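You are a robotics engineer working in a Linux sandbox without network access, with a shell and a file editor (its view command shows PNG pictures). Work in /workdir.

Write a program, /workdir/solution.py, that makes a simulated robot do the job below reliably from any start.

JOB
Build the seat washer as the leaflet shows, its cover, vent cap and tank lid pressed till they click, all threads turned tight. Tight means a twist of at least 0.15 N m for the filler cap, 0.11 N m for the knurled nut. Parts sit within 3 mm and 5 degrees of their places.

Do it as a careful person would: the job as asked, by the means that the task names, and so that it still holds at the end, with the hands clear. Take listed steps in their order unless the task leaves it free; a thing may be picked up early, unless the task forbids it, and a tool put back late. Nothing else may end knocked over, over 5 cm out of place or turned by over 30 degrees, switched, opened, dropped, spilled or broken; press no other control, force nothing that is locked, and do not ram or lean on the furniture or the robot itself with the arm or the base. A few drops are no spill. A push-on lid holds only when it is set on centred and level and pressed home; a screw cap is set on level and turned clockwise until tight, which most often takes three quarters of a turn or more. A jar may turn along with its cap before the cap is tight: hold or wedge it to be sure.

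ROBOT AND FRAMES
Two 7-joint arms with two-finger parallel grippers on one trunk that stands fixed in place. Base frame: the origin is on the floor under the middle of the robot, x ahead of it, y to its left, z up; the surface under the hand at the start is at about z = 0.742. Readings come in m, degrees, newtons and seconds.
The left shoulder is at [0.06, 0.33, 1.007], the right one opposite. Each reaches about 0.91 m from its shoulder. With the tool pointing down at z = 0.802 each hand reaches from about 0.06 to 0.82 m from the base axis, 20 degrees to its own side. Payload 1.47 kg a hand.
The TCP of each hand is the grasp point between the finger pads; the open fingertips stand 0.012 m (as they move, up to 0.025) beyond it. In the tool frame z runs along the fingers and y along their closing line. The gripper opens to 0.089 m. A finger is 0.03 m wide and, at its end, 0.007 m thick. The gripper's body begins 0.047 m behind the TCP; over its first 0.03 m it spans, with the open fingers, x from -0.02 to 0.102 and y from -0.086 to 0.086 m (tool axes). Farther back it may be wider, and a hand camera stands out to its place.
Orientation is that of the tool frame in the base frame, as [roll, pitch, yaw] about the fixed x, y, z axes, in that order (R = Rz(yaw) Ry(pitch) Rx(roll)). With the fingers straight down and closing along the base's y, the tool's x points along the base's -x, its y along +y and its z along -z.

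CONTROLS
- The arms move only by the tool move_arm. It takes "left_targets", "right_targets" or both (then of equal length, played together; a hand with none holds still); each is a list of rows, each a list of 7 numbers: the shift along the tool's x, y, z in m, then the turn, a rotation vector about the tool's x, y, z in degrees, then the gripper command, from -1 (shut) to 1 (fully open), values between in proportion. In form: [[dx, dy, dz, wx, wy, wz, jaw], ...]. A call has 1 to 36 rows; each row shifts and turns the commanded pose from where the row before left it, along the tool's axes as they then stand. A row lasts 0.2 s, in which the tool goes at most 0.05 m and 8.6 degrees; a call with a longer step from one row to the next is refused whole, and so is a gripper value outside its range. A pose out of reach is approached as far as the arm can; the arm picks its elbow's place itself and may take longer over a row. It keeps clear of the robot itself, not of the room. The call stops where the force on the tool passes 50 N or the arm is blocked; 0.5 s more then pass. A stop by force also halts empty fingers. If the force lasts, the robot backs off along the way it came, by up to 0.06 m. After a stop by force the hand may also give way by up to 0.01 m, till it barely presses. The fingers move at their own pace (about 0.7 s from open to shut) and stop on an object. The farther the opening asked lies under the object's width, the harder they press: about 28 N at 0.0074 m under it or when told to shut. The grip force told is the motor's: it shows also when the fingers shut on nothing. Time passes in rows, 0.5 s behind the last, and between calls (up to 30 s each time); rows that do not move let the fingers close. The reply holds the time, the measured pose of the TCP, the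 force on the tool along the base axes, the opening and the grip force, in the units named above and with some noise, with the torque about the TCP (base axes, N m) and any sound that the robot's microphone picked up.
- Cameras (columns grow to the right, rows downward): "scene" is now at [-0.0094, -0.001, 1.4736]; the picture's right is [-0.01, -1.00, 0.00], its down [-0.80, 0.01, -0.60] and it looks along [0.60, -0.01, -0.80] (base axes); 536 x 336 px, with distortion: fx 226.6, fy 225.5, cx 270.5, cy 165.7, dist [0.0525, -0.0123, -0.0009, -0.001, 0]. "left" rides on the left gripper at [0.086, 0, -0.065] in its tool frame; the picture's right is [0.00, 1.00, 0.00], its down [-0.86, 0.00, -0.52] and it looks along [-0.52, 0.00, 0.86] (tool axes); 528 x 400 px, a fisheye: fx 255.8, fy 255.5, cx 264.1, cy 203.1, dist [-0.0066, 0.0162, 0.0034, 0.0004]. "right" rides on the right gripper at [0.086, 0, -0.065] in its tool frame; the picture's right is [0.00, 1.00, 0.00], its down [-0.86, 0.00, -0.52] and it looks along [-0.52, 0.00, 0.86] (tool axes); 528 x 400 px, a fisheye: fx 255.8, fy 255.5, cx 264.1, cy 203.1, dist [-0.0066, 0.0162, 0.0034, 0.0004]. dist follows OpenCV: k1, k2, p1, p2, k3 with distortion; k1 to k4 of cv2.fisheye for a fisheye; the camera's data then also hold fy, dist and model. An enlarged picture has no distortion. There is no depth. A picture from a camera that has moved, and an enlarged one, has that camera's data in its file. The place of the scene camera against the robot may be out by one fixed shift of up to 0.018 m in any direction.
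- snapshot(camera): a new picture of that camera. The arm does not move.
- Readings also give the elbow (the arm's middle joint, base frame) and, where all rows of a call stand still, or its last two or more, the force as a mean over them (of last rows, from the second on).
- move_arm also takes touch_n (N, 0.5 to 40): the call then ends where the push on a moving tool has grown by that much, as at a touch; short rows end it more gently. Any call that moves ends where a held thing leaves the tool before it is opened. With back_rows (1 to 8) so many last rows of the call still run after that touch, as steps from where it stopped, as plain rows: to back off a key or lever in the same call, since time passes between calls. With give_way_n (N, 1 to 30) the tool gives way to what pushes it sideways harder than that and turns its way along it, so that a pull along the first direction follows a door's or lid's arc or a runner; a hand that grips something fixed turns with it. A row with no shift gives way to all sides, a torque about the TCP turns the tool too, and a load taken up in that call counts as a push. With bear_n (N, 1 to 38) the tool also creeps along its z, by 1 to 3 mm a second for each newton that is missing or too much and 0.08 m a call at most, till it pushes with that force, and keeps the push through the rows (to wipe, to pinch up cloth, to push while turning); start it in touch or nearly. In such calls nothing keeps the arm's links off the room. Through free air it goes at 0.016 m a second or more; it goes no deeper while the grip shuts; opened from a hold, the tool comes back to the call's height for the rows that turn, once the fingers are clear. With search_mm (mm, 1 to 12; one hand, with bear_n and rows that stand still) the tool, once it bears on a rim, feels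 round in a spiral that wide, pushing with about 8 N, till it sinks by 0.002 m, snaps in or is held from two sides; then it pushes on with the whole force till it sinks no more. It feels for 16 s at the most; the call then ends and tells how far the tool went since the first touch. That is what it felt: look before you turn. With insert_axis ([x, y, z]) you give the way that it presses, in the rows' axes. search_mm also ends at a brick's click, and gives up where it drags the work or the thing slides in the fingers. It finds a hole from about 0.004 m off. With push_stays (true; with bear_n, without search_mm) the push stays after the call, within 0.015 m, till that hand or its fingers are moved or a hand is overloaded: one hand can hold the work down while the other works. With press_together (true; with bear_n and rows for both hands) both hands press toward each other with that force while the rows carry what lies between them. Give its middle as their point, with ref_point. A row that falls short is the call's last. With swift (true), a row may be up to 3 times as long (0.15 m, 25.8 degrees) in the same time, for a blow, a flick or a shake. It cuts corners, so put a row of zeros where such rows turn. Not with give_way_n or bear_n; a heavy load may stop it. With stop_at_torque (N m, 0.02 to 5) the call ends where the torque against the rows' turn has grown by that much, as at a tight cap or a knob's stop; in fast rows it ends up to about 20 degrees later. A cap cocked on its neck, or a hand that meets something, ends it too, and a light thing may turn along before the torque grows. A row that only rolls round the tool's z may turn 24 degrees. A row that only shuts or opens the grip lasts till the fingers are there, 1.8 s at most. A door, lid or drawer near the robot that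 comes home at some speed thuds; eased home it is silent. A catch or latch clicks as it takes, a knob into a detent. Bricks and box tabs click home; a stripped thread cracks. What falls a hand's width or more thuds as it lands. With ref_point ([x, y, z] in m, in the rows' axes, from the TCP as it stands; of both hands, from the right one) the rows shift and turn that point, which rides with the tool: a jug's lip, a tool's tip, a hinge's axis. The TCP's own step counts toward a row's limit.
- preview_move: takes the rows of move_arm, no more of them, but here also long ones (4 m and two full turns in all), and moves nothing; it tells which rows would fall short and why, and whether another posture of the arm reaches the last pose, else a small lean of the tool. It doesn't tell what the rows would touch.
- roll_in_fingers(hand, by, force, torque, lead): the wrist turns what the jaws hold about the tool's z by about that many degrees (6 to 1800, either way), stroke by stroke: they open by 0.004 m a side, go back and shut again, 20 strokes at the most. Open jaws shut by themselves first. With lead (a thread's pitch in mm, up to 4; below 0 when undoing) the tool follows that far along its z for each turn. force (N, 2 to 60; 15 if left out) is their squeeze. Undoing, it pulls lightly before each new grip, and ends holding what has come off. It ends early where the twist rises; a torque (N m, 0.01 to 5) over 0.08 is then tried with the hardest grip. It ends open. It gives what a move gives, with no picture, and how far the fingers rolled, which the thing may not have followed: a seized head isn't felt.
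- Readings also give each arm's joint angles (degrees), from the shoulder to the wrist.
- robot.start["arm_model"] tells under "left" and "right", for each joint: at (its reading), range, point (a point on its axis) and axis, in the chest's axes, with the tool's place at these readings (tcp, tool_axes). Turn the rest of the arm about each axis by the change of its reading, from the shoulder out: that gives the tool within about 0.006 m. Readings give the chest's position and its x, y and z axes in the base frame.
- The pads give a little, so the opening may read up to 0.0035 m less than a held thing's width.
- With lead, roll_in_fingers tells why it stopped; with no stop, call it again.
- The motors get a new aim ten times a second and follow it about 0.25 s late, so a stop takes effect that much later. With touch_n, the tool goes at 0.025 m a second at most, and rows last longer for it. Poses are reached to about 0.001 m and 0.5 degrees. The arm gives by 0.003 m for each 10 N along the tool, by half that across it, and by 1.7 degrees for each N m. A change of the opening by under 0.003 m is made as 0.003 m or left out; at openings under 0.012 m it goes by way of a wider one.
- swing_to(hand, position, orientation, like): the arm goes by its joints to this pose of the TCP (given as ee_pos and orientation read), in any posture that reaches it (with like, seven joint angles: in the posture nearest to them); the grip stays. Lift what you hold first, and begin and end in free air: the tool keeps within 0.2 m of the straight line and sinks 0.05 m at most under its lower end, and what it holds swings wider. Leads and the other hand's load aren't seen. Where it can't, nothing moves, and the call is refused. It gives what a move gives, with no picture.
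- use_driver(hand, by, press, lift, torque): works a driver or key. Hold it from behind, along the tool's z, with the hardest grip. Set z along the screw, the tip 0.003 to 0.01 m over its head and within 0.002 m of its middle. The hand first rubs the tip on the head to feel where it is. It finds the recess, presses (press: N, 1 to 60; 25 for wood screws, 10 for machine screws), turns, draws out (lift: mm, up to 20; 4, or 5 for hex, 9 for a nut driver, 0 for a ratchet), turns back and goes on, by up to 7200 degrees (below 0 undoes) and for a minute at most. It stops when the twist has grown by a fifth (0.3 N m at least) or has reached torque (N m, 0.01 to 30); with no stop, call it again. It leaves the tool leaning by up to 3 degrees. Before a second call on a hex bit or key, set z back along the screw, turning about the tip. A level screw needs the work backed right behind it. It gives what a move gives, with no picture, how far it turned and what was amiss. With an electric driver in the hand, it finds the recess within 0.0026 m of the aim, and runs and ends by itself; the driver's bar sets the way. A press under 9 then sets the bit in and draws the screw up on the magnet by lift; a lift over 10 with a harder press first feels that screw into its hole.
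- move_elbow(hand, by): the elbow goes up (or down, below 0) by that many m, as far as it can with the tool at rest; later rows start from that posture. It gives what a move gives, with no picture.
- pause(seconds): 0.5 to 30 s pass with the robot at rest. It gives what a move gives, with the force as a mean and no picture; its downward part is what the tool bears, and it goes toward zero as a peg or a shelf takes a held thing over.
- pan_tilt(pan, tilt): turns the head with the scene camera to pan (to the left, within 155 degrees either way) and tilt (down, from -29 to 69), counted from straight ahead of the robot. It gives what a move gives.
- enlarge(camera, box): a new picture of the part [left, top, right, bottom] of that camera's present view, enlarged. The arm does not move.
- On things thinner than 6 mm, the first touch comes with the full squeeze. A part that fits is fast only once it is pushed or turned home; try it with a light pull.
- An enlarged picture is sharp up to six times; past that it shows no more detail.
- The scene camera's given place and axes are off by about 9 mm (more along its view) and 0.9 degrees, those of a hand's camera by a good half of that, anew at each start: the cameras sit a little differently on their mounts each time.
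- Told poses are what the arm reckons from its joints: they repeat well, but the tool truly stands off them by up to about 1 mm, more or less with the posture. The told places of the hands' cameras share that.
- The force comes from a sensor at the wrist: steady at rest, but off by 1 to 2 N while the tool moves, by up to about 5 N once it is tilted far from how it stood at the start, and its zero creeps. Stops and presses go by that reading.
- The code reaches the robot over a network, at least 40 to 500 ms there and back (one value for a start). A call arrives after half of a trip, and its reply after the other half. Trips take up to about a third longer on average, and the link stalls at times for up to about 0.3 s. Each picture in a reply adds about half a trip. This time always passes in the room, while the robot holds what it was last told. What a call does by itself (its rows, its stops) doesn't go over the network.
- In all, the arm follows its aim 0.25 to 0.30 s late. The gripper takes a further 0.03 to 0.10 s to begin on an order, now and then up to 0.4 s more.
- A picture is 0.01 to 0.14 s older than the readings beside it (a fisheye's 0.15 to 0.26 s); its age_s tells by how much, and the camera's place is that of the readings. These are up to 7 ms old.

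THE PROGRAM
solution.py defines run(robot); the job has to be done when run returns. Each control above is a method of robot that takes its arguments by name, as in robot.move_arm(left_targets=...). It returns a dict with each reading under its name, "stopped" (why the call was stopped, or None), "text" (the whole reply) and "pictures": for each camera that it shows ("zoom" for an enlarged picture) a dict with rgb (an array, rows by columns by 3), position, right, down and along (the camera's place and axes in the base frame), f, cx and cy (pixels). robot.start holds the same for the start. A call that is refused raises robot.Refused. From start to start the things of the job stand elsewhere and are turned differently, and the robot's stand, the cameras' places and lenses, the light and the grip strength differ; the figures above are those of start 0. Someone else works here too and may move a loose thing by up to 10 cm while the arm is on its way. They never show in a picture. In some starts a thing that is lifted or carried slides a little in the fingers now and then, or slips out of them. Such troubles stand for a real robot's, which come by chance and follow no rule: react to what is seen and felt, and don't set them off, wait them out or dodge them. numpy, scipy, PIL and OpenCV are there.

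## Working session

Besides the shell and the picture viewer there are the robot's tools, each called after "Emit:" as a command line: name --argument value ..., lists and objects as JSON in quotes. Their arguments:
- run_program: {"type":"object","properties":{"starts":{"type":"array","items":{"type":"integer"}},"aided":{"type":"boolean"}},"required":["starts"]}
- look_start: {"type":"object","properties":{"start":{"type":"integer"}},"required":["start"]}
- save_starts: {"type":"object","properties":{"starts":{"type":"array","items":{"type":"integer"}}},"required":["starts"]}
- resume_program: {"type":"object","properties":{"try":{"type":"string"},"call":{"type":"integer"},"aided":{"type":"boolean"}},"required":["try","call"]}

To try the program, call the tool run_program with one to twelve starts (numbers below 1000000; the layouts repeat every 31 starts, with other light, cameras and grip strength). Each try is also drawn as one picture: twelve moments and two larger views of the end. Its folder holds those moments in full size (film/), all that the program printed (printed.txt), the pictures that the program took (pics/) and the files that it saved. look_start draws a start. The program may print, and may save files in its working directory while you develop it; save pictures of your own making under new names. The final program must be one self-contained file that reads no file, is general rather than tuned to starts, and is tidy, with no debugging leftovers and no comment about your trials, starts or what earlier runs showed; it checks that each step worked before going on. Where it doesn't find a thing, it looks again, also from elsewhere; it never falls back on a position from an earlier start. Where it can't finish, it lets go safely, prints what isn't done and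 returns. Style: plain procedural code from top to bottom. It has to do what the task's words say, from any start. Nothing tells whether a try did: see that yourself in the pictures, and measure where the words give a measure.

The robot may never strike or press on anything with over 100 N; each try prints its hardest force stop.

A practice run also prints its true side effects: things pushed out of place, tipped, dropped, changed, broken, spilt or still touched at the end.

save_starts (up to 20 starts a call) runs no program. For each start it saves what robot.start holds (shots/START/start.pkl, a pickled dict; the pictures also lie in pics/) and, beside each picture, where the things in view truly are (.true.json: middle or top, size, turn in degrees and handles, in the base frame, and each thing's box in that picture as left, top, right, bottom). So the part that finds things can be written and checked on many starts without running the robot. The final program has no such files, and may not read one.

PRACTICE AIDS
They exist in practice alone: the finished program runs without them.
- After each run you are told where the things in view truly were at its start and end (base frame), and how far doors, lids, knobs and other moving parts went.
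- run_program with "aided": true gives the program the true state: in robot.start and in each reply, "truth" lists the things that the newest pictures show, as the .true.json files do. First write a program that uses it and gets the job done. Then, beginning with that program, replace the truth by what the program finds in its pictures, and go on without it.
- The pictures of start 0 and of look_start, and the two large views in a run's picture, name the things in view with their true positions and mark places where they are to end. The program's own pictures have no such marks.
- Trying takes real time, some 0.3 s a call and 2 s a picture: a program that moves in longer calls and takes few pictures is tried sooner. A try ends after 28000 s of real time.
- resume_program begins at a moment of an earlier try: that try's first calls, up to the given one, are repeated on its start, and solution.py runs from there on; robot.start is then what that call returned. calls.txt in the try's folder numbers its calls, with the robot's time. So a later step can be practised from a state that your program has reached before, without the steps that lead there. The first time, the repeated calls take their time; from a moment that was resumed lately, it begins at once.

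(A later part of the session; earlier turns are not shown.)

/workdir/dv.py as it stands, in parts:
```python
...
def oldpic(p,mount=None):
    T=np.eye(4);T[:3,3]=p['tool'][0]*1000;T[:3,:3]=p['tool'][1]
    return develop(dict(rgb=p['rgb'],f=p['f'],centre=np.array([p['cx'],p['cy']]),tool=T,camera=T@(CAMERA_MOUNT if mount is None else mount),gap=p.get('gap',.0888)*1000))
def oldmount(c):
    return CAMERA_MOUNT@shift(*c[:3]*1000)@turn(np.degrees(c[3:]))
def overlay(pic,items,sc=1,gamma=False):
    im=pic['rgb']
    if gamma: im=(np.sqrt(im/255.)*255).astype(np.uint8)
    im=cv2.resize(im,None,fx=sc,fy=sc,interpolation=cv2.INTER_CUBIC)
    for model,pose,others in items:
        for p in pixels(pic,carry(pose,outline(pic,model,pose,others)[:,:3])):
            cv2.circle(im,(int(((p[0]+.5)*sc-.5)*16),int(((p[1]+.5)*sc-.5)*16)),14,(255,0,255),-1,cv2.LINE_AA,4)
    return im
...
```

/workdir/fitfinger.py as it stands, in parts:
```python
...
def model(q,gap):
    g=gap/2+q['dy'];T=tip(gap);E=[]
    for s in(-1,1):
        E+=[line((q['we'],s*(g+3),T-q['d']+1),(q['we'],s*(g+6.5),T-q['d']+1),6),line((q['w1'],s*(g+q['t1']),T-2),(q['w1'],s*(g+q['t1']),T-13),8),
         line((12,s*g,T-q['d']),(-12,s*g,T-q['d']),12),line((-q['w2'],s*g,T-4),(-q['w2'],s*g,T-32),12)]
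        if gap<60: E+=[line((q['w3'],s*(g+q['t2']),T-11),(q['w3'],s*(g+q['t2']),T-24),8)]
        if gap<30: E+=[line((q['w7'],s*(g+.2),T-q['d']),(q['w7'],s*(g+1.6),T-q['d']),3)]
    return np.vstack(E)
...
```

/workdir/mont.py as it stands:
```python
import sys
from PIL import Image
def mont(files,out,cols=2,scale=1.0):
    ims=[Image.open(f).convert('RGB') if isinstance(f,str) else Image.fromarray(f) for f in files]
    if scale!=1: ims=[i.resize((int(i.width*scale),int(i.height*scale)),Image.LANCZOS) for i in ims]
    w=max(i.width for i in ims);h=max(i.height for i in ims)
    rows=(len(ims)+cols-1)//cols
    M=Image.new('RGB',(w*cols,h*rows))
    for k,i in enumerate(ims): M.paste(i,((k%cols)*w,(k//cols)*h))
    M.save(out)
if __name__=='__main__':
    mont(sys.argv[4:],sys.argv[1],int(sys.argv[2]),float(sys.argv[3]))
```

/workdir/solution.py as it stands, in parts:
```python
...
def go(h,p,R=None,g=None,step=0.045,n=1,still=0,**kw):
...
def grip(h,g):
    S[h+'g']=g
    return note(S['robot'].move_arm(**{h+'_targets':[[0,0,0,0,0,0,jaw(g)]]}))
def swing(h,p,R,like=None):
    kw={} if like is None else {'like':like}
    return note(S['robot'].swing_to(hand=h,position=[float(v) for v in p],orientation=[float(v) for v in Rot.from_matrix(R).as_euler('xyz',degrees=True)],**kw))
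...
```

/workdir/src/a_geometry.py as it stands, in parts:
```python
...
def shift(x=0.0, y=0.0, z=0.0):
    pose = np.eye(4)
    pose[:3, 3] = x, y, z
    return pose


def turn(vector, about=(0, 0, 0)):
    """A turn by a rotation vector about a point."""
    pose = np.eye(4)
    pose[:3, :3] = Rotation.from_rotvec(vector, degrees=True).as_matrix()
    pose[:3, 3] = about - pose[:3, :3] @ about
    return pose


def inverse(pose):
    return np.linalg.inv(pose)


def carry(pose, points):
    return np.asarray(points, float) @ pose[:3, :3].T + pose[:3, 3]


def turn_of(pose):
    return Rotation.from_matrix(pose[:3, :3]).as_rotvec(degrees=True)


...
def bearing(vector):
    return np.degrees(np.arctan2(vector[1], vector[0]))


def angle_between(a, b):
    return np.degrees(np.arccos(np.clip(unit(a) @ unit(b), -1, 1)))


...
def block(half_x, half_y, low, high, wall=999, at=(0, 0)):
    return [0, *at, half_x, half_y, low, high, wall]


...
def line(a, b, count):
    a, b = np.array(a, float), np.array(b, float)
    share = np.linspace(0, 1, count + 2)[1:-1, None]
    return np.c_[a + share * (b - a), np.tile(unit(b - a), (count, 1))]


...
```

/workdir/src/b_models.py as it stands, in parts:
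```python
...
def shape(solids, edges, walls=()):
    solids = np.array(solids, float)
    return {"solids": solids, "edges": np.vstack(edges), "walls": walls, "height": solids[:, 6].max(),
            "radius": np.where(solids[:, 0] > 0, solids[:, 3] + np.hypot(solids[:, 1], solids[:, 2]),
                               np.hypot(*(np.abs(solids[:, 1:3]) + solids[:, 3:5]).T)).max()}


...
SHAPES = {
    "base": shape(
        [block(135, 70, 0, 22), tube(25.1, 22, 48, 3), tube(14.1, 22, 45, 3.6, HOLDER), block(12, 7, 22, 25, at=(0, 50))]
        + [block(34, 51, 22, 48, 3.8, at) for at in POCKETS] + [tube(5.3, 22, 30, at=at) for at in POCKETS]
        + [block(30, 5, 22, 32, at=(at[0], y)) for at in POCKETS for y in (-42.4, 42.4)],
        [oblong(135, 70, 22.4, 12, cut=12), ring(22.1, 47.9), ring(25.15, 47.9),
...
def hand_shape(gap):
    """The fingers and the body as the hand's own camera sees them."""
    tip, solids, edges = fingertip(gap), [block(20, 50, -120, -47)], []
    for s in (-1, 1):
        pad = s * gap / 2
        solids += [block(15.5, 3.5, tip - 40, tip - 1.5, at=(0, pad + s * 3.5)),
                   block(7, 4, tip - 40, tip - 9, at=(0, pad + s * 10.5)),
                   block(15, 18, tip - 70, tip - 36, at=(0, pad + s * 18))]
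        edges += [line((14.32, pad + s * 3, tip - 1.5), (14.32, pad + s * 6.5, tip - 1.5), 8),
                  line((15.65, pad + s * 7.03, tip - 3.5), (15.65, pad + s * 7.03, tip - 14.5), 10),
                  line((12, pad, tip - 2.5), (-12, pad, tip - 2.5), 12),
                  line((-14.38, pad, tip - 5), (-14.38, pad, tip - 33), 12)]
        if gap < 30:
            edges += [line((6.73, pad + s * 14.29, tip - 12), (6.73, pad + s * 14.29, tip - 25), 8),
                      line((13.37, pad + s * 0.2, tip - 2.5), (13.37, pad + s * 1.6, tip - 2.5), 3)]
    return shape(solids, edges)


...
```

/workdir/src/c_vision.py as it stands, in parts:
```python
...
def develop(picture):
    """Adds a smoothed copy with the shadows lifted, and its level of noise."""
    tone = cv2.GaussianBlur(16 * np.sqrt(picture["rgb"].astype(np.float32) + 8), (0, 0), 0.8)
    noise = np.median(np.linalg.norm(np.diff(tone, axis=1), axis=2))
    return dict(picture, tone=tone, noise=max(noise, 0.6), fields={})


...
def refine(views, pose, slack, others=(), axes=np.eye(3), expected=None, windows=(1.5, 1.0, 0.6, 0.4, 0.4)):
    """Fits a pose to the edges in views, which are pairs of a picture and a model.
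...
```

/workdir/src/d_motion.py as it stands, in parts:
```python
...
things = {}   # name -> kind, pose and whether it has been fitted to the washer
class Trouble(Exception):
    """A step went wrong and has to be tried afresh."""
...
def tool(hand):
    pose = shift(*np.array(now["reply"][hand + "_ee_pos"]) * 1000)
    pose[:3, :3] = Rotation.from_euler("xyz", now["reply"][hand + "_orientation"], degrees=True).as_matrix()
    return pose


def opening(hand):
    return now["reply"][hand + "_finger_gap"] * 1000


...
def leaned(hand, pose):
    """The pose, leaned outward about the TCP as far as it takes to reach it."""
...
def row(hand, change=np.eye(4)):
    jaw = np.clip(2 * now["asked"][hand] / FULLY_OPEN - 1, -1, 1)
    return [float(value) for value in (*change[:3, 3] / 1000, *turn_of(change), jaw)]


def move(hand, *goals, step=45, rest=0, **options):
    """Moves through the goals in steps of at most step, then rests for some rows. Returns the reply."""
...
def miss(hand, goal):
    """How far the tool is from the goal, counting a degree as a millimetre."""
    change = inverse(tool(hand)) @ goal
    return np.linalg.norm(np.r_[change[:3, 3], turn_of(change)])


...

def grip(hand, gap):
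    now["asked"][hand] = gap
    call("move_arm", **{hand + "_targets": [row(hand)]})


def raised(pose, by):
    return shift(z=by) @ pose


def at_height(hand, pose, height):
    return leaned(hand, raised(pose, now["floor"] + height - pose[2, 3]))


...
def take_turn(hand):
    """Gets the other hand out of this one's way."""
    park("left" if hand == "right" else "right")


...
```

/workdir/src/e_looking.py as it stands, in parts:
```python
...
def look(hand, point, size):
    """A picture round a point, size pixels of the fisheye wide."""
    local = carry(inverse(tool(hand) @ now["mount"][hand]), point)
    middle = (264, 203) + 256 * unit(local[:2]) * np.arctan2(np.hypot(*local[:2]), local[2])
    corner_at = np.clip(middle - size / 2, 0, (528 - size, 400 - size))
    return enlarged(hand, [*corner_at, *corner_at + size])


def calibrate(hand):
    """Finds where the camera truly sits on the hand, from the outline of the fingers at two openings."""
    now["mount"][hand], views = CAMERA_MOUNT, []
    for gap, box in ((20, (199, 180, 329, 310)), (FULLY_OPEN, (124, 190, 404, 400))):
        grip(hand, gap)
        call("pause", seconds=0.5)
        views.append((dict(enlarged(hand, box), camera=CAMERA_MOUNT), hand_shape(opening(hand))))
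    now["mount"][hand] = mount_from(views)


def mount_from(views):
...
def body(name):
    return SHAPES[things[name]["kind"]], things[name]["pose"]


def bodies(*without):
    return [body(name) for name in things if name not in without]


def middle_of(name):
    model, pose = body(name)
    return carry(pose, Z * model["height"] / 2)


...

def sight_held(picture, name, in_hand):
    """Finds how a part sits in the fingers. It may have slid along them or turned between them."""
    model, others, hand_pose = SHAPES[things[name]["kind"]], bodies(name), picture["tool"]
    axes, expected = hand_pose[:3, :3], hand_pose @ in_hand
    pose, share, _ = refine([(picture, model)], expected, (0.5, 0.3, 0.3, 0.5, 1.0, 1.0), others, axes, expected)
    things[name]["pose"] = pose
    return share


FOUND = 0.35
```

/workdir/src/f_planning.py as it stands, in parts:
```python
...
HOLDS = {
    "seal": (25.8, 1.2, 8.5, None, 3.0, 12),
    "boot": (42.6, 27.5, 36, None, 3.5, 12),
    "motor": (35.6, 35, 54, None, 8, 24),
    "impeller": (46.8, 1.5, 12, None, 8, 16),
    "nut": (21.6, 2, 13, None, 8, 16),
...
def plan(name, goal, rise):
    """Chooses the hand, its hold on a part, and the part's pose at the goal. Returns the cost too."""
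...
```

```bash
cd /workdir; cat > src/g_handling.py <<'E'
# ---------------------------------------------------------------- handling parts
# The leaflet's steps: the part, what it sits on, its place there, how far above
# that place it first meets anything, the push that seats it, and how it is made fast.

STEPS = [
    ("first seal", "base", (*CLEAN_SIDE, 22.5), 8, 8, None),
    ("second seal", "base", (*DIRTY_SIDE, 22.5), 8, 8, None),
    ("boot", "base", (0, 0, 22.5), 26, 8, None),
    ("motor", "boot", (0, 0, 4), 32, 10, None),
    ("impeller", "motor", (0, 0, 56), 25, 8, None),
    ("nut", "motor", (0, 0, 68), 13, 4, "thread"),
    ("cover", "base", (0, 0, 22.5), 86, 30, "click"),
    ("foam", "cover", (0, 0, 96), 8, 5, None),
    ("vent", "cover", (0, 0, 97), 18, 30, "click"),
    ("clean", "base", (*CLEAN_SIDE, 32), 16, 12, None),
    ("strainer", "clean", (0, 0, 99), 15, 5, None),
    ("cap", "clean", (0, 0, 102), 21, 5, "thread"),
    ("waste", "base", (*DIRTY_SIDE, 32), 16, 12, None),
    ("float", "waste", (0, 0, 69), 28, 4, None),
    ("lid", "waste", (0, 0, 90), 6, 30, "click"),
    ("nozzle", "base", (*HOLDER, 22.5), 23, 8, None),
]


def place_of(step, like=None):
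    """Where a step's part belongs; of the poses that come to the same, the one turned most like another."""
    name, parent, place = step[:3]
    pose = things[parent]["pose"] @ shift(*place)
    if like is None:
        return pose
    spin = bearing((inverse(pose) @ like)[:3, 0])
    return pose @ turn(Z * (spin if HOLDS[things[name]["kind"]][3] is None else 180 * np.round(spin / 180)))


def pick(name, hand, chosen):
    """Takes a part and returns its pose in the tool's frame."""
    width, low, high, _, squeeze, _ = HOLDS[things[name]["kind"]]
    now["asked"][hand] = width + LEEWAY
    rise = high - low + 10
    go(hand, leaned(hand, raised(things[name]["pose"] @ chosen, 120)), raised(things[name]["pose"] @ chosen, rise))
    if not sight(look(hand, middle_of(name), 200), name, 6, (3, 3, 0.7, 0.2, 0.2, 3)):
        raise Trouble("it isn't where it was")
    grasp = things[name]["pose"] @ chosen
    go(hand, raised(grasp, rise), within=1)
    move(hand, grasp, step=5, rest=2, touch_n=5)
    if miss(hand, grasp) > 3:
        raise Trouble("the fingers met something")
    grip(hand, width - squeeze)
    if not holding(name, hand):
        raise Trouble("the fingers missed it")
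    seen = inverse(tool(hand)) @ things[name]["pose"]
    in_hand = turn(Y * turn_of(seen @ chosen)[1]) @ inverse(chosen)
    in_hand[:3, 3] = seen[:3, 3] * (1, 0, 1)
    return in_hand


def holding(name, hand):
    return abs(opening(hand) + 1.5 - HOLDS[things[name]["kind"]][0]) < 4


def convey(name, hand, in_hand, goal):
    """Carries a part over whatever stands near its way, and lowers it to the goal."""
    start, end = tool(hand), goal @ inverse(in_hand)
    track = np.linspace(start[:2, 3], end[:2, 3], 12)
    tops = [carry(pose, Z * model["height"])[2] for model, pose in bodies(name)
            if np.linalg.norm(track - pose[:2, 3], axis=1).min() < model["radius"] + 100]
    level = max(*tops, goal[2, 3]) + 20
    go(hand, raised(start, 25), step=15, within=99)
    go(hand, leaned(hand, raised(start, level - (start @ in_hand)[2, 3])), leaned(hand, raised(end, level - goal[2, 3])), end)
    things[name]["pose"] = tool(hand) @ in_hand


def line_up(step, hand, in_hand, rise):
    """Sees the held part and its place in one picture and brings the one right over the other."""
    name, parent = step[:2]
    picture = look(hand, carry(place_of(step), Z * step[3]), 280)
    if not sight(picture, "base", 5, (3, 3, 1.5, 0.2, 0.2, 1)):
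        raise Trouble("the base isn't where it was")
    if parent != "base":
        sight(picture, parent, 1.4, (0.7, 0.7, 0.2, 0.5, 0.5, 1))
    sight_held(picture, name, in_hand)
    in_hand = inverse(picture["tool"]) @ things[name]["pose"]
    seat = place_of(step, things[name]["pose"])
    go(hand, seat @ shift(z=rise) @ inverse(in_hand), within=0.4)
    return in_hand, seat


def proud(hand, in_hand, seat):
    """How far the held part stands over its seat."""
    return (inverse(seat) @ tool(hand) @ in_hand)[2, 3]


def press(hand, axis, force, rows, **options):
    return call("move_arm", **{hand + "_targets": [row(hand)] * rows}, bear_n=force,
                insert_axis=(axis @ tool(hand)[:3, :3]).tolist(), **options)


def let_go(name, hand):
    grip(hand, HOLDS[things[name]["kind"]][0] + 8)
    go(hand, raised(tool(hand), 35), step=12, within=99)
E
cat > dev.py <<'E'

# ================================================================ development hooks
import pickle, time, base64, traceback, os
np.set_printoptions(precision=2, suppress=True, linewidth=170)
DEV = {"calls": 0, "pics": 0, "truth": {}, "items": {}}
LOG = open("log.txt", "w")
def note(*a):
    print(*a, file=LOG, flush=True)
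def pstr(T): return '%s tilt %.1f yaw %.1f' % (T[:3, 3].round(2), angle_between(T[:3, 2], Z), bearing(T[:3, 0]))
def dstr(a, b):
    d = inverse(a) @ b
    return 'd%s r%s' % ((b - a)[:3, 3].round(2), turn_of(b @ inverse(a)).round(2))
_call = call
def call(control, **k):
    DEV["calls"] += 1
    try:
        r = _call(control, **k)
    except Exception as e:
        note('#%d' % DEV["calls"], control, 'REFUSED', e); raise
    if r.get("truth"): DEV["truth"] = r["truth"]
    if "clock" in r:
        h = k.get("hand") or ("left" if "left_targets" in k else "right" if "right_targets" in k else DEV.get("hand", "left"))
        DEV["hand"] = h
        opts = {a: (np.round(b, 2).tolist() if isinstance(b, list) else b) for a, b in k.items() if a not in ("hand", "position", "orientation", "like") and not a.endswith("_targets")}
        extra = {a: b for a, b in r.items() if a not in DEV["keys"] and "joints allow" not in a}
        note('#%d' % DEV["calls"], '%.0fs' % r["clock"], control[:5], h[0].upper(), len(k.get(h + "_targets", "")), opts or '', (np.array(r[h + "_ee_pos"]) * 1000).round(1).tolist(),
             'F', r[h + "_contact_force"], 'Tz', r[h + "_wrist_torque"][2], 'g %.1f' % (r[h + "_finger_gap"] * 1000), r[h + "_grasp_force"],
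             ('J%s' % np.round(r[h + "_joint angles"]).astype(int).tolist()) if len(k.get(h + "_targets", "123456789")) > 8 and control != "pause" else '', r["stopped"] or '', extra or '')
    return r
_enlarged = enlarged
def enlarged(hand, box):
    p = _enlarged(hand, box); DEV["pics"] += 1; p["id"] = DEV["calls"]; p["hand"] = hand
    ok, png = cv2.imencode('.png', p["rgb"])
    pickle.dump(dict({k: v for k, v in p.items() if k not in ("tone", "fields", "noise", "rgb")}, png=png, things=pickle.loads(pickle.dumps(things)), truth=DEV["truth"],
                     now={k: v for k, v in now.items() if k not in ("robot", "reply")}), open("p%04d.pkl" % p["id"], "wb"))
    note('#%d' % DEV["calls"], 'picture', hand)
    return p
def _mark(picture, name):
    if "id" in picture:
        with open("p%04d.pkl" % picture["id"], "ab") as f: pickle.dump((name, things[name]["pose"]), f)
_sight = sight
def sight(picture, name, *a, **k):
    before = things[name]["pose"]; s = _sight(picture, name, *a, **k)
    note('   sight', name, s if not isinstance(s, float) else round(s, 2), dstr(before, things[name]["pose"]), pstr(things[name]["pose"])); _mark(picture, name)
    return s
_sight_held = sight_held
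def sight_held(picture, name, in_hand, *a, **k):
    s = _sight_held(picture, name, in_hand, *a, **k); d = inverse(picture["tool"]) @ things[name]["pose"]
    note('   held', name, s if not isinstance(s, float) else round(s, 2), dstr(in_hand, d)); _mark(picture, name)
    return s
def checkpoint(tag, **extra):
    note('=== checkpoint', tag, 'call', DEV["calls"])
    pickle.dump(dict(now={k: v for k, v in now.items() if k not in ("robot", "reply")}, things=things, calls=DEV["calls"], extra=extra), open("state_%s.pkl" % tag.replace(' ', '_'), "wb"))
def dev_begin(robot):
    DEV["keys"] = set(robot.start) | {"truth", "taken"}
    DEV["keys"] = {k for k in DEV["keys"] if k.startswith(("left_", "right_", "chest", "head")) or k in ("stopped", "text", "clock", "pictures", "arm_model", "truth")}
    if RESUME:
        s = pickle.loads(base64.b64decode(RESUME)); now.update(s["now"]); things.update(s["things"]); DEV["calls"] = s["calls"]
        now.update(robot=robot, reply=robot.start)
        return s["extra"]
TRUE = {"washer base": "base", "clean tank": "clean", "strainer": "strainer", "waste tank": "waste", "float": "float", "motor boot": "boot", "motor": "motor", "impeller": "impeller",
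        "foam filter": "foam", "brush nozzle": "nozzle", "filler cap": "cap", "tank lid": "lid", "knurled nut": "nut", "motor cover": "cover", "tank seal": "seal"}
E
cat > build.py <<'E'
"""build.py [exp.py|-] [run_dir tag]   (no arguments: the final program)"""
import glob,sys,base64,pickle
src='\n\n'.join(open(f).read().rstrip('\n')+'\n' for f in sorted(glob.glob('/workdir/src/[a-z]_*.py')))
if len(sys.argv)>1:
    st=None
    if len(sys.argv)>3:
        raw=open(f'/workdir/runs/{sys.argv[2]}/state_{sys.argv[3]}.pkl','rb').read();st=base64.b64encode(raw).decode();print('resume at call',pickle.loads(raw)['calls'])
    src+='\nRESUME=%r\n'%st+open('/workdir/dev.py').read()
    if sys.argv[1]!='-': src+=open(sys.argv[1]).read()
compile(src,'solution.py','exec');open('/workdir/solution.py','w').write(src);print(src.count('\n'),'lines')
E
cat >> dv.py <<'E'
def loadpic(run,i):
    f=open('/workdir/runs/%s/p%04d.pkl'%(run,i),'rb');p=pickle.load(f);p['rgb']=cv2.imdecode(p['png'],1);p['marks']=[]
    while True:
        try: p['marks'].append(pickle.load(f))
        except EOFError: break
    return develop(p)
def restore(p):
    things.clear();things.update(pickle.loads(pickle.dumps(p['things'])));now.update(p['now'])
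def showpics(run,ids,out='v.png',cols=3,sc=1,dots=True,gamma=True):
    ims=[]
    for i in ids:
        p=loadpic(run,i);restore(p)
        for n,T in p['marks']: things[n]['pose']=T
        ims.append(overlay(p,[(*body(n),bodies(n)) for n in dict(p['marks'])] if dots else [],1,gamma)[::-1,::-1])
    mont(ims,out,cols,sc)
E
cat > x1.py <<'E'
def from_truth(robot):
    for t in robot.start["truth"]:
        k=TRUE[t["name"]];n=k
        if k=="seal": n="second seal" if "first seal" in things else "first seal"
        things[n]={"kind":k,"pose":shift(t["centre"][0]*1000,t["centre"][1]*1000,742)@turn(Z*t["yaw"]),"fitted":False}
    things["vent"]={"kind":"vent","pose":shift(383,-344,742),"fitted":False}
    P=np.array([t["pose"][:2,3] for t in things.values()]);now["area"]=(P.min(0)-30,P.max(0)+30)
def fetch(step):
    name=step[0]
    cost,hand,chosen,goal=plan(name,place_of(step),step[3]);note('plan',name,cost,hand,pstr(things[name]["pose"]@chosen),pstr(goal@inverse(inverse(chosen))))
    take_turn(hand)
    swing(hand,at_height(hand,things[name]["pose"]@chosen,HIGH))
    in_hand=pick(name,hand,chosen)
    convey(name,hand,in_hand,goal@shift(z=step[3]+8))
    in_hand,seat=line_up(step,hand,in_hand,step[3]+2)
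    return hand,in_hand,seat
def run(robot):
    if dev_begin(robot) is None:
        now.update(robot=robot,reply=robot.start,mount={},asked={h:FULLY_OPEN for h in SIDE},floor=742)
        for h in SIDE:
            calibrate(h);note('mount',h,dstr(CAMERA_MOUNT,now["mount"][h]))
        from_truth(robot);checkpoint('begin')
    for step in STEPS[:6]:
        name=step[0]
        hand,in_hand,seat=fetch(step)
        checkpoint(name+' over',hand=hand,in_hand=in_hand,seat=seat)
        move(hand,seat@shift(z=-3)@inverse(in_hand),step=2,touch_n=4);note('proud',proud(hand,in_hand,seat),dstr(seat,tool(hand)@in_hand))
        r=press(hand,-seat[:3,2],step[4],8);note('proud',proud(hand,in_hand,seat),dstr(seat,tool(hand)@in_hand));note(r["text"])
        things[name].update(pose=seat,fitted=True)
        checkpoint(name+' in',hand=hand,in_hand=in_hand,seat=seat)
        if name=='nut': break
        let_go(name,hand)
        sight(look(hand,middle_of(name),240),name,1.4,(1,1,2,2,2,1))
        checkpoint(name+' done')
E
cat > t2.py <<'E'
from dv import *
rc=pickle.load(open('rollcal.pkl','rb'))
for st in (0,1,2,10):
  oo=pickle.load(open(f'runs/009_start{st}/out.pkl','rb'))
  for h in SIDE:
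    P=[p for p in oo if p['tag']=='finger' and p['hand']==h][:2][::-1]
    V=[(dict(oldpic(p),camera=CAMERA_MOUNT),hand_shape(p['gap']*1000)) for p in P]
    t=time.time();M=mount_from(V);f=lambda M:np.r_[(M-CAMERA_MOUNT)[:3,3],turn_of(M@inverse(CAMERA_MOUNT))]
    print(st,h,f(M),f(oldmount(rc[st,h])) if (st,h) in rc else '',round(time.time()-t,1))
E
python3 t2.py; python3 build.py x1.py
```

```text
0 left [ 1.6   0.96 -6.71 -0.63 -0.46 -0.43] [ 0.54  2.01 -9.11 -0.41  0.41  0.06] 0.2
0 right [-0.11  3.01 -1.26  0.65 -0.71 -0.24] [-0.3   3.27 -1.23  0.59 -0.56 -0.12] 0.2
1 left [ 5.89  2.7  -5.69  0.34 -0.57  0.06]  0.2
1 right [-0.56  1.66 -0.57  0.17 -0.3  -0.03]  0.2
2 left [-1.82 -2.83 -9.23 -0.47 -0.45  0.14]  0.2
2 right [-9.7   1.94  3.29  0.32 -0.58  0.  ]  0.2
10 left [-0.34 -2.25  2.49  0.43 -0.37 -0.17] [-0.59 -2.43  2.08  0.48 -0.06 -0.46] 0.2
10 right [-3.06 -0.98 -2.9   0.08 -0.51 -0.18] [-3.36 -1.5  -3.78  0.08 -0.08 -0.66] 0.2
936 lines
```

Emit:
run_program --starts '[0]' --aided true

```text
start 0: the program crashed; ended at 29 s after 19 calls; force stops 0; side effects: sw seal0 is still touched; picture: runs/010_start0/film.png
truly, at the start (base frame, m): washer base middle [0.586, -0.073, 0.766], turned -87.0 degrees; tank seal middle [0.382, -0.011, 0.746], turned -57.0 degrees; tank seal middle [0.521, 0.136, 0.746], turned -7.0 degrees; clean tank middle [0.648, 0.149, 0.799], turned 78.0 degrees; strainer middle [0.7, 0.02, 0.753], turned -45.0 degrees; waste tank middle [0.664, -0.361, 0.79], turned 71.0 degrees; float middle [0.462, -0.286, 0.751], turned -85.0 degrees; motor boot middle [0.453, 0.106, 0.76], turned 82.0 degrees; motor middle [0.463, -0.093, 0.782], turned 117.0 degrees; impeller middle [0.462, 0.031, 0.748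], turned 106.0 degrees; foam filter middle [0.396, -0.238, 0.751], turned -7.0 degrees; brush nozzle middle [0.39, -0.122, 0.786], turned 82.0 degrees; filler cap middle [0.594, 0.249, 0.754], turned -25.0 degrees; tank lid middle [0.54, -0.373, 0.756], turned -117.0 degrees; knurled nut middle [0.415, 0.21, 0.748], turned 31.0 degrees; motor cover middle [0.458, -0.165, 0.794], turned -95.0 degrees
truly, at the end (base frame, m): washer base middle [0.586, -0.073, 0.766], turned -87.0 degrees; tank seal middle [0.382, -0.01, 0.746], turned -64.0 degrees; tank seal middle [0.521, 0.136, 0.746], turned -7.0 degrees; clean tank middle [0.648, 0.149, 0.799], turned 78.0 degrees; strainer middle [0.7, 0.02, 0.753], turned -45.0 degrees; waste tank middle [0.664, -0.361, 0.79], turned 71.0 degrees; float middle [0.462, -0.286, 0.751], turned -85.0 degrees; motor boot middle [0.453, 0.106, 0.76], turned 82.0 degrees; motor middle [0.463, -0.093, 0.782], turned 117.0 degrees; impeller middle [0.462, 0.031, 0.748], turned 106.0 degrees; foam filter middle [0.396, -0.238, 0.751], turned -7.0 degrees; brush nozzle middle [0.39, -0.122, 0.786], turned 82.0 degrees; filler cap middle [0.594, 0.249, 0.754], turned -25.0 degrees; tank lid middle [0.54, -0.373, 0.756], turned -117.0 degrees; knurled nut middle [0.415, 0.21, 0.748], turned 31.0 degrees; motor cover middle [0.458, -0.165, 0.794], turned -95.0 degrees
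Traceback (most recent call last):
  File "solution.py", line 927, in run
    hand,in_hand,seat=fetch(step)
                      ~~~~~^^^^^^
  File "solution.py", line 915, in fetch
    in_hand=pick(name,hand,chosen)
  File "solution.py", line 788, in pick
    raise Trouble("the fingers missed it")
<run_path>.Trouble: the fingers missed it
```

```bash
cd /workdir; cat runs/010_start0/log.txt; wc -l src/*
```

```text
#1 1s move_ L 1  [563.9, 236.3, 989.4] F [0.0, 0.0, 0.0] Tz 0.0 g 20.4 0.0   {'left_mean force': [0.0, 0.04, 0.03], 'right_mean force': [-0.01, 0.0, 0.0]}
#2 2s pause L 0 {'seconds': 0.5} [563.9, 236.3, 989.4] F [-0.1, 0.1, 0.0] Tz 0.0 g 20.4 0.0   {'left_mean force': [-0.01, 0.03, 0.0], 'right_mean force': [0.01, -0.01, -0.03]}
#3 picture left
#4 4s move_ L 1  [563.9, 236.3, 989.4] F [0.1, -0.1, 0.0] Tz 0.0 g 88.8 0.1   {'left_mean force': [0.01, -0.01, -0.02], 'right_mean force': [0.04, -0.03, -0.02]}
#5 6s pause L 0 {'seconds': 0.5} [563.9, 236.3, 989.4] F [0.1, 0.0, 0.0] Tz 0.0 g 88.8 0.0   {'left_mean force': [0.02, -0.03, -0.02], 'right_mean force': [0.04, -0.08, -0.05]}
#6 picture left
mount left d[ 1.05  1.63 -7.56] r[-0.42  0.   -0.24]
#7 8s move_ R 1  [430.4, -172.3, 1070.4] F [-0.1, 0.0, -0.1] Tz 0.0 g 19.6 0.1   {'left_mean force': [0.04, -0.04, -0.02], 'right_mean force': [0.07, -0.09, -0.07]}
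#8 9s pause R 0 {'seconds': 0.5} [430.4, -172.3, 1070.4] F [0.0, -0.1, -0.1] Tz 0.0 g 19.6 0.1   {'left_mean force': [0.0, -0.07, -0.01], 'right_mean force': [0.09, -0.1, -0.02]}
#9 picture right
#10 11s move_ R 1  [430.4, -172.3, 1070.4] F [0.0, -0.3, -0.1] Tz 0.0 g 88.5 0.1   {'left_mean force': [-0.01, -0.08, -0.05], 'right_mean force': [0.06, -0.16, -0.06]}
#11 12s pause R 0 {'seconds': 0.5} [430.4, -172.3, 1070.4] F [-0.1, -0.3, -0.1] Tz 0.0 g 88.5 0.1   {'left_mean force': [0.0, -0.07, -0.05], 'right_mean force': [0.07, -0.14, -0.07]}
#12 picture right
mount right d[-0.28  2.95 -1.61] r[ 0.63 -0.54 -0.32]
=== checkpoint begin call 12
plan first seal 21.704648991639107 right [382.   -11.   768.16] tilt 180.0 yaw 48.0 [581.06  21.17 790.66] tilt 180.0 yaw 48.0
#13 18s swing L 0  [380.2, 500.5, 1041.9] F [-0.4, -0.1, 0.2] Tz 0.0 g 88.8 0.2 J[-64, -36, 24, 137, 26, 68, -50]  
#14 21s swing R 0  [382.3, -10.8, 991.4] F [0.2, -0.1, 0.1] Tz 0.0 g 88.5 0.0 J[52, -4, -7, 117, -1, 66, -3]  
#15 24s move_ R 8  [380.7, -10.9, 785.9] F [0.1, 0.0, -0.3] Tz 0.0 g 40.0 0.0   {'left_mean force': [-0.37, -0.35, -0.07], 'right_mean force': [0.41, 0.32, -0.34]}
#16 picture right
   sight first seal 0.98 d[0.56 0.15 1.1 ] r[-0.07  0.1   0.  ] [382.56 -10.85 743.1 ] tilt 0.1 yaw -57.0
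#17 26s move_ R 3  [382.9, -10.9, 787.2] F [-0.1, -0.1, 0.4] Tz 0.0 g 40.0 0.0   {'left_mean force': [-0.34, -0.34, -0.06], 'right_mean force': [0.11, -0.07, 0.14]}
#18 27s move_ R 6 {'touch_n': 5} [382.5, -10.7, 769.2] F [-0.1, -0.2, 0.0] Tz 0.01 g 40.0 0.1   {'left_mean force': [-0.36, -0.35, -0.09], 'right_mean force': [-0.1, -0.13, -0.03]}
#19 29s move_ R 1  [382.6, -10.7, 769.5] F [0.0, -0.2, 0.0] Tz 0.0 g 19.9 0.2   {'left_mean force': [-0.32, -0.36, -0.07], 'right_mean force': [-0.08, -0.27, 0.24]}
  114 src/a_geometry.py
  102 src/b_models.py
  175 src/c_vision.py
  157 src/d_motion.py
   85 src/e_looking.py
   99 src/f_planning.py
  100 src/g_handling.py
  832 total
```

```bash
cd /workdir; python3 - <<'E'
s=open('dev.py').read()
s=s.replace('''and "joints allow" not in a}''','''and "joints allow" not in a and "mean force" not in a}''')
open('dev.py','w').write(s)
E
cat > x2.py <<'E'
def run(robot):
    dev_begin(robot);h='right';P=carry(tool(h),Z*22)
    for g in (30,26,23,20,17,14,34,22.8,34,18,34,0):
        grip(h,g);r=call('pause',seconds=1);
        if g in(26,20,14,0): look(h,P,130)
    note(r['text'])
    go(h,raised(tool(h),30));look(h,P+Z*30,130)
E
python3 build.py x2.py 010_start0 begin
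```

```text
resume at call 12
909 lines
```

Emit:
resume_program --try "010_start0" --call 18

```text
start 0: the program ran to its end; ended at 66 s after 30 calls; force stops 0; side effects: sw seal0 is still touched; picture: runs/011_start0/film.png
truly, at the start (base frame, m): washer base middle [0.586, -0.073, 0.766], turned -87.0 degrees; tank seal middle [0.382, -0.011, 0.746], turned -57.0 degrees; tank seal middle [0.521, 0.136, 0.746], turned -7.0 degrees; clean tank middle [0.648, 0.149, 0.799], turned 78.0 degrees; strainer middle [0.7, 0.02, 0.753], turned -45.0 degrees; waste tank middle [0.664, -0.361, 0.79], turned 71.0 degrees; float middle [0.462, -0.286, 0.751], turned -85.0 degrees; motor boot middle [0.453, 0.106, 0.76], turned 82.0 degrees; motor middle [0.463, -0.093, 0.782], turned 117.0 degrees; impeller middle [0.462, 0.031, 0.748], turned 106.0 degrees; foam filter middle [0.396, -0.238, 0.751], turned -7.0 degrees; brush nozzle middle [0.39, -0.122, 0.786], turned 82.0 degrees; filler cap middle [0.594, 0.249, 0.754], turned -25.0 degrees; tank lid middle [0.54, -0.373, 0.756], turned -117.0 degrees; knurled nut middle [0.415, 0.21, 0.748], turned 31.0 degrees; motor cover middle [0.458, -0.165, 0.794], turned -95.0 degrees
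truly, at the end (base frame, m): washer base middle [0.586, -0.073, 0.766], turned -87.0 degrees; tank seal middle [0.382, -0.01, 0.776], turned -65.0 degrees; tank seal middle [0.521, 0.136, 0.746], turned -7.0 degrees; clean tank middle [0.648, 0.149, 0.799], turned 78.0 degrees; strainer middle [0.7, 0.02, 0.753], turned -45.0 degrees; waste tank middle [0.664, -0.361, 0.79], turned 71.0 degrees; float middle [0.462, -0.286, 0.751], turned -85.0 degrees; motor boot middle [0.453, 0.106, 0.76], turned 82.0 degrees; motor middle [0.463, -0.093, 0.782], turned 117.0 degrees; impeller middle [0.462, 0.031, 0.748], turned 106.0 degrees; foam filter middle [0.396, -0.238, 0.751], turned -7.0 degrees; brush nozzle middle [0.39, -0.122, 0.786], turned 82.0 degrees; filler cap middle [0.594, 0.249, 0.754], turned -25.0 degrees; tank lid middle [0.54, -0.373, 0.756], turned -117.0 degrees; knurled nut middle [0.415, 0.21, 0.748], turned 31.0 degrees; motor cover middle [0.458, -0.165, 0.794], turned -95.0 degrees
```

```bash
cd /workdir; cut -c1-700 runs/011_start0/log.txt | grep -v move_; python3 -c "
from dv import *
import glob
showpics('011_start0',[int(f[-8:-4]) for f in sorted(glob.glob('runs/011_start0/p0*.pkl'))],cols=3,sc=.7)"
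```

```text
#14 30s pause R 0 {'seconds': 1} [382.6, -10.7, 768.9] F [-0.2, -0.2, 0.1] Tz 0.0 g 30.0 0.0   
#16 33s pause R 0 {'seconds': 1} [382.6, -10.7, 769.0] F [-0.2, -0.2, 0.1] Tz 0.01 g 26.0 0.0   
#17 picture right
#19 36s pause R 0 {'seconds': 1} [382.6, -10.7, 769.1] F [-0.1, -0.1, 0.4] Tz 0.0 g 24.1 2.4   
#21 39s pause R 0 {'seconds': 1} [382.6, -10.7, 769.2] F [-0.1, -0.1, 0.2] Tz 0.0 g 22.4 8.0   
#22 picture right
#24 42s pause R 0 {'seconds': 1} [382.6, -10.7, 769.2] F [-0.1, -0.2, 0.0] Tz 0.0 g 20.4 11.7   
#26 46s pause R 0 {'seconds': 1} [382.6, -10.7, 769.2] F [0.0, -0.2, 0.0] Tz 0.0 g 19.9 16.1   
#27 picture right
#29 49s pause R 0 {'seconds': 1} [382.6, -10.7, 769.2] F [0.0, -0.3, -0.1] Tz 0.0 g 34.4 0.1   
#31 52s pause R 0 {'seconds': 1} [382.5, -10.6, 768.6] F [-0.1, 0.0, 0.2] Tz 0.0 g 22.4 4.6   
#33 55s pause R 0 {'seconds': 1} [382.5, -10.6, 768.6] F [-0.1, -0.1, 0.3] Tz 0.0 g 34.4 0.2   
#35 58s pause R 0 {'seconds': 1} [382.6, -10.6, 768.8] F [-0.3, -0.1, 0.2] Tz 0.0 g 21.3 9.5   
#37 61s pause R 0 {'seconds': 1} [382.6, -10.6, 768.7] F [-0.1, -0.1, 0.3] Tz 0.0 g 33.6 0.1   
#39 64s pause R 0 {'seconds': 1} [382.6, -10.6, 769.1] F [0.4, 0.0, 1.0] Tz 0.0 g 18.5 28.1   
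#40 picture right
clock: 64.2
left_ee_pos: [0.3801, 0.5005, 1.0421]
left_orientation: [179.9, -14.1, 0.0]
left_contact_force: [0.0, -0.3, 0.0]
left_mean force: [-0.1, -0.33, -0.04]
left_wrist_torque: [0.05, -0.01, 0.01]
left_finger_gap: 0.0888
left_grasp_force: 0.1
left_joint angles: [-63.8, -36.4, 24.4, 136.9, 25.6, 68.1, -50.3]
left_elbow: [0.0197, 0.199, 1.271]
right_ee_pos: [0.3826, -0.0106, 0.7691]
right_orientation: [179.9, -0.1, 48.0]
right_contact_force: [0.4, 0.0, 1.0]
right_mean force: [0.28, 0.1, 1.0]
right_wrist_torque: [0.02, 0.0, 0.0]
right_finger_gap: 0.0185
right_grasp_force: 28.1
right_joint angles: [49.5, 17.2, -4.6, 132.3, 2.5, 30.5, -5.0]
right_elbow: [0.1519, -0.229, 1.271]
chest position: [0.0002, 0.0001, 1.0071]
chest axes: [[1.0, 0.0, 0.0], [0.0, 1.0, 0.0], [0.0, 0.0, 1.0]]
head pan, tilt: [-0.6, 53.0]
#42 picture right
```

View /workdir/v.png

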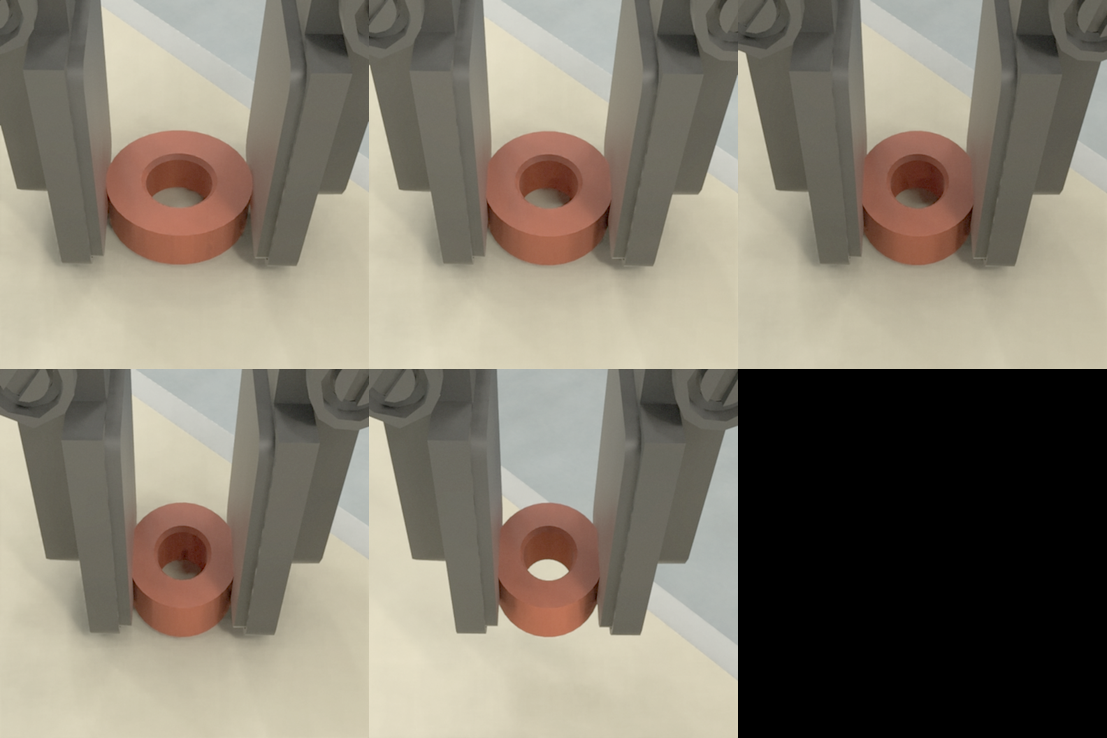

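```bash
cd /workdir
python3 - <<'E'
s=open('src/b_models.py').read()
a=s.index('        solids += [block(15.5');b=s.index('    return shape(solids, edges)')
s=s[:a]+'''        solids += [block(15.5, 3.5, tip - 38, tip, at=(0, pad + s * 3.5)),
                   block(7, 4, tip - 38, tip - 8, at=(0, pad + s * 10.5)),
                   block(15, 18, tip - 70, tip - 35, at=(0, pad + s * 18))]
        edges += [line((14.32, pad + s * 3, tip), (14.32, pad + s * 6.5, tip), 8),
                  line((15.65, pad + s * 7.03, tip - 2), (15.65, pad + s * 7.03, tip - 13), 10),
                  line((12, pad, tip - 1), (-12, pad, tip - 1), 12),
                  line((-14.38, pad, tip - 3.5), (-14.38, pad, tip - 31.5), 12)]
        if gap < 30:
            edges += [line((6.73, pad + s * 14.29, tip - 10.5), (6.73, pad + s * 14.29, tip - 23.5), 8),
                      line((13.37, pad + s * 0.2, tip - 1), (13.37, pad + s * 1.6, tip - 1), 3)]
'''+s[b:]
open('src/b_models.py','w').write(s)
s=open('src/d_motion.py').read()
s=s.replace('''def grip(hand, gap):
    now["asked"][hand] = gap
    call("move_arm", **{hand + "_targets": [row(hand)]})
''','''def grip(hand, *gaps):
    """Sets the fingers to one opening after the other and lets them come to rest."""
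    rows = []
    for now["asked"][hand] in gaps:
        rows += [row(hand)] * 2
    call("move_arm", **{hand + "_targets": rows + [row(hand)]})
''')
open('src/d_motion.py','w').write(s)
s=open('src/e_looking.py').read()
s=s.replace('''        call("pause", seconds=0.5)
''','')
a=s.index('def sight_held')
s=s[:a]+'''def sight_held(picture, name, in_hand):
    """Finds how a part sits in the fingers. It may have slid along them or turned between them."""
    kind, others, hand_pose = things[name]["kind"], bodies(name), picture["tool"]
    squash = np.diag([1, min(picture["gap"] / HOLDS[kind][0], 1) if kind in SOFT else 1, 1, 1])
    axes, expected = hand_pose[:3, :3], hand_pose @ squash @ in_hand
    pose, share, _ = refine([(picture, SHAPES[kind])], expected, (0.5, 0.3, 0.3, 0.5, 1.0, 1.0), others, axes, expected)
    things[name]["pose"] = pose @ inverse(expected) @ hand_pose @ in_hand
    return share


FOUND = 0.35
SOFT = ("seal", "foam", "boot")
'''
open('src/e_looking.py','w').write(s)
s=open('src/g_handling.py').read()
s=s.replace("    grip(hand, width - squeeze)\n","    grip(hand, width + 2, width - squeeze)\n")
s=s.replace("    return abs(opening(hand) + 1.5 - HOLDS[things[name]['kind']][0]) < 4","XX")
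s=s.replace('''< 4


def convey''','''< 5


def convey''')
open('src/g_handling.py','w').write(s)
s=open('src/f_planning.py').read()
s=s.replace('"seal": (25.8, 1.2, 8.5, None, 3.0, 12)','"seal": (25.8, 1.2, 8.5, None, 2.8, 12)')
open('src/f_planning.py','w').write(s)
E
sed -i 's/;note(r\["text"\])//' x1.py; python3 build.py x1.py
```

```text
940 lines
```

Emit:
run_program --starts '[0]'

```text
start 0: the program crashed; ended at 9 s after 8 calls; force stops 0; side effects: none; picture: runs/012_start0/film.png
truly, at the start (base frame, m): washer base middle [0.586, -0.073, 0.766], turned -87.0 degrees; tank seal middle [0.382, -0.011, 0.746], turned -57.0 degrees; tank seal middle [0.521, 0.136, 0.746], turned -7.0 degrees; clean tank middle [0.648, 0.149, 0.799], turned 78.0 degrees; strainer middle [0.7, 0.02, 0.753], turned -45.0 degrees; waste tank middle [0.664, -0.361, 0.79], turned 71.0 degrees; float middle [0.462, -0.286, 0.751], turned -85.0 degrees; motor boot middle [0.453, 0.106, 0.76], turned 82.0 degrees; motor middle [0.463, -0.093, 0.782], turned 117.0 degrees; impeller middle [0.462, 0.031, 0.748], turned 106.0 degrees; foam filter middle [0.396, -0.238, 0.751], turned -7.0 degrees; brush nozzle middle [0.39, -0.122, 0.786], turned 82.0 degrees; filler cap middle [0.594, 0.249, 0.754], turned -25.0 degrees; tank lid middle [0.54, -0.373, 0.756], turned -117.0 degrees; knurled nut middle [0.415, 0.21, 0.748], turned 31.0 degrees; motor cover middle [0.458, -0.165, 0.794], turned -95.0 degrees
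truly, at the end (base frame, m): washer base middle [0.586, -0.073, 0.766], turned -87.0 degrees; tank seal middle [0.382, -0.011, 0.746], turned -57.0 degrees; tank seal middle [0.521, 0.136, 0.746], turned -7.0 degrees; clean tank middle [0.648, 0.149, 0.799], turned 78.0 degrees; strainer middle [0.7, 0.02, 0.753], turned -45.0 degrees; waste tank middle [0.664, -0.361, 0.79], turned 71.0 degrees; float middle [0.462, -0.286, 0.751], turned -85.0 degrees; motor boot middle [0.453, 0.106, 0.76], turned 82.0 degrees; motor middle [0.463, -0.093, 0.782], turned 117.0 degrees; impeller middle [0.462, 0.031, 0.748], turned 106.0 degrees; foam filter middle [0.396, -0.238, 0.751], turned -7.0 degrees; brush nozzle middle [0.39, -0.122, 0.786], turned 82.0 degrees; filler cap middle [0.594, 0.249, 0.754], turned -25.0 degrees; tank lid middle [0.54, -0.373, 0.756], turned -117.0 degrees; knurled nut middle [0.415, 0.21, 0.748], turned 31.0 degrees; motor cover middle [0.458, -0.165, 0.794], turned -95.0 degrees
Traceback (most recent call last):
  File "solution.py", line 928, in run
    from_truth(robot);checkpoint('begin')
    ~~~~~~~~~~^^^^^^^
  File "solution.py", line 908, in from_truth
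    for t in robot.start["truth"]:
             ~~~~~~~~~~~^^^^^^^^^
KeyError: 'truth'
```

Emit:
run_program --starts '[0]' --aided true

```text
start 0: the program crashed; ended at 179 s after 105 calls; force stops 0; side effects: none; picture: runs/013_start0/film.png
truly, at the start (base frame, m): washer base middle [0.586, -0.073, 0.766], turned -87.0 degrees; tank seal middle [0.382, -0.011, 0.746], turned -57.0 degrees; tank seal middle [0.521, 0.136, 0.746], turned -7.0 degrees; clean tank middle [0.648, 0.149, 0.799], turned 78.0 degrees; strainer middle [0.7, 0.02, 0.753], turned -45.0 degrees; waste tank middle [0.664, -0.361, 0.79], turned 71.0 degrees; float middle [0.462, -0.286, 0.751], turned -85.0 degrees; motor boot middle [0.453, 0.106, 0.76], turned 82.0 degrees; motor middle [0.463, -0.093, 0.782], turned 117.0 degrees; impeller middle [0.462, 0.031, 0.748], turned 106.0 degrees; foam filter middle [0.396, -0.238, 0.751], turned -7.0 degrees; brush nozzle middle [0.39, -0.122, 0.786], turned 82.0 degrees; filler cap middle [0.594, 0.249, 0.754], turned -25.0 degrees; tank lid middle [0.54, -0.373, 0.756], turned -117.0 degrees; knurled nut middle [0.415, 0.21, 0.748], turned 31.0 degrees; motor cover middle [0.458, -0.165, 0.794], turned -95.0 degrees
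truly, at the end (base frame, m): washer base middle [0.586, -0.073, 0.766], turned -87.0 degrees; tank seal middle [0.58, 0.021, 0.77], turned -60.0 degrees; tank seal middle [0.591, -0.167, 0.77], turned -19.0 degrees; clean tank middle [0.648, 0.149, 0.799], turned 78.0 degrees; strainer middle [0.7, 0.02, 0.753], turned -45.0 degrees; waste tank middle [0.664, -0.361, 0.79], turned 71.0 degrees; float middle [0.462, -0.286, 0.751], turned -85.0 degrees; motor boot middle [0.586, -0.073, 0.784], turned 33.0 degrees; motor middle [0.587, -0.073, 0.811], turned 94.0 degrees; impeller middle [0.587, -0.072, 0.834], turned 124.0 degrees; foam filter middle [0.396, -0.238, 0.751], turned -7.0 degrees; brush nozzle middle [0.39, -0.122, 0.786], turned 82.0 degrees; filler cap middle [0.594, 0.249, 0.754], turned -25.0 degrees; tank lid middle [0.54, -0.373, 0.756], turned -117.0 degrees; knurled nut middle [0.415, 0.21, 0.748], turned 31.0 degrees; motor cover middle [0.458, -0.165, 0.794], turned -95.0 degrees
Traceback (most recent call last):
  File "solution.py", line 931, in run
    hand,in_hand,seat=fetch(step)
                      ~~~~~^^^^^^
  File "solution.py", line 916, in fetch
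    cost,hand,chosen,goal=plan(name,place_of(step),step[3]);note('plan',name,cost,hand,pstr(things[name]["pose"]@chosen),pstr(goal@inverse(inverse(chosen))))
                                                                                            ~~~~~~~~~~~~~~~~~~~~^~~~~~~
ValueError: matmul: Input operand 1 does not have enough dimensions (has 0, gufunc core with signature (n?,k),(k,m?)->(n?,m?) requires 1)
```

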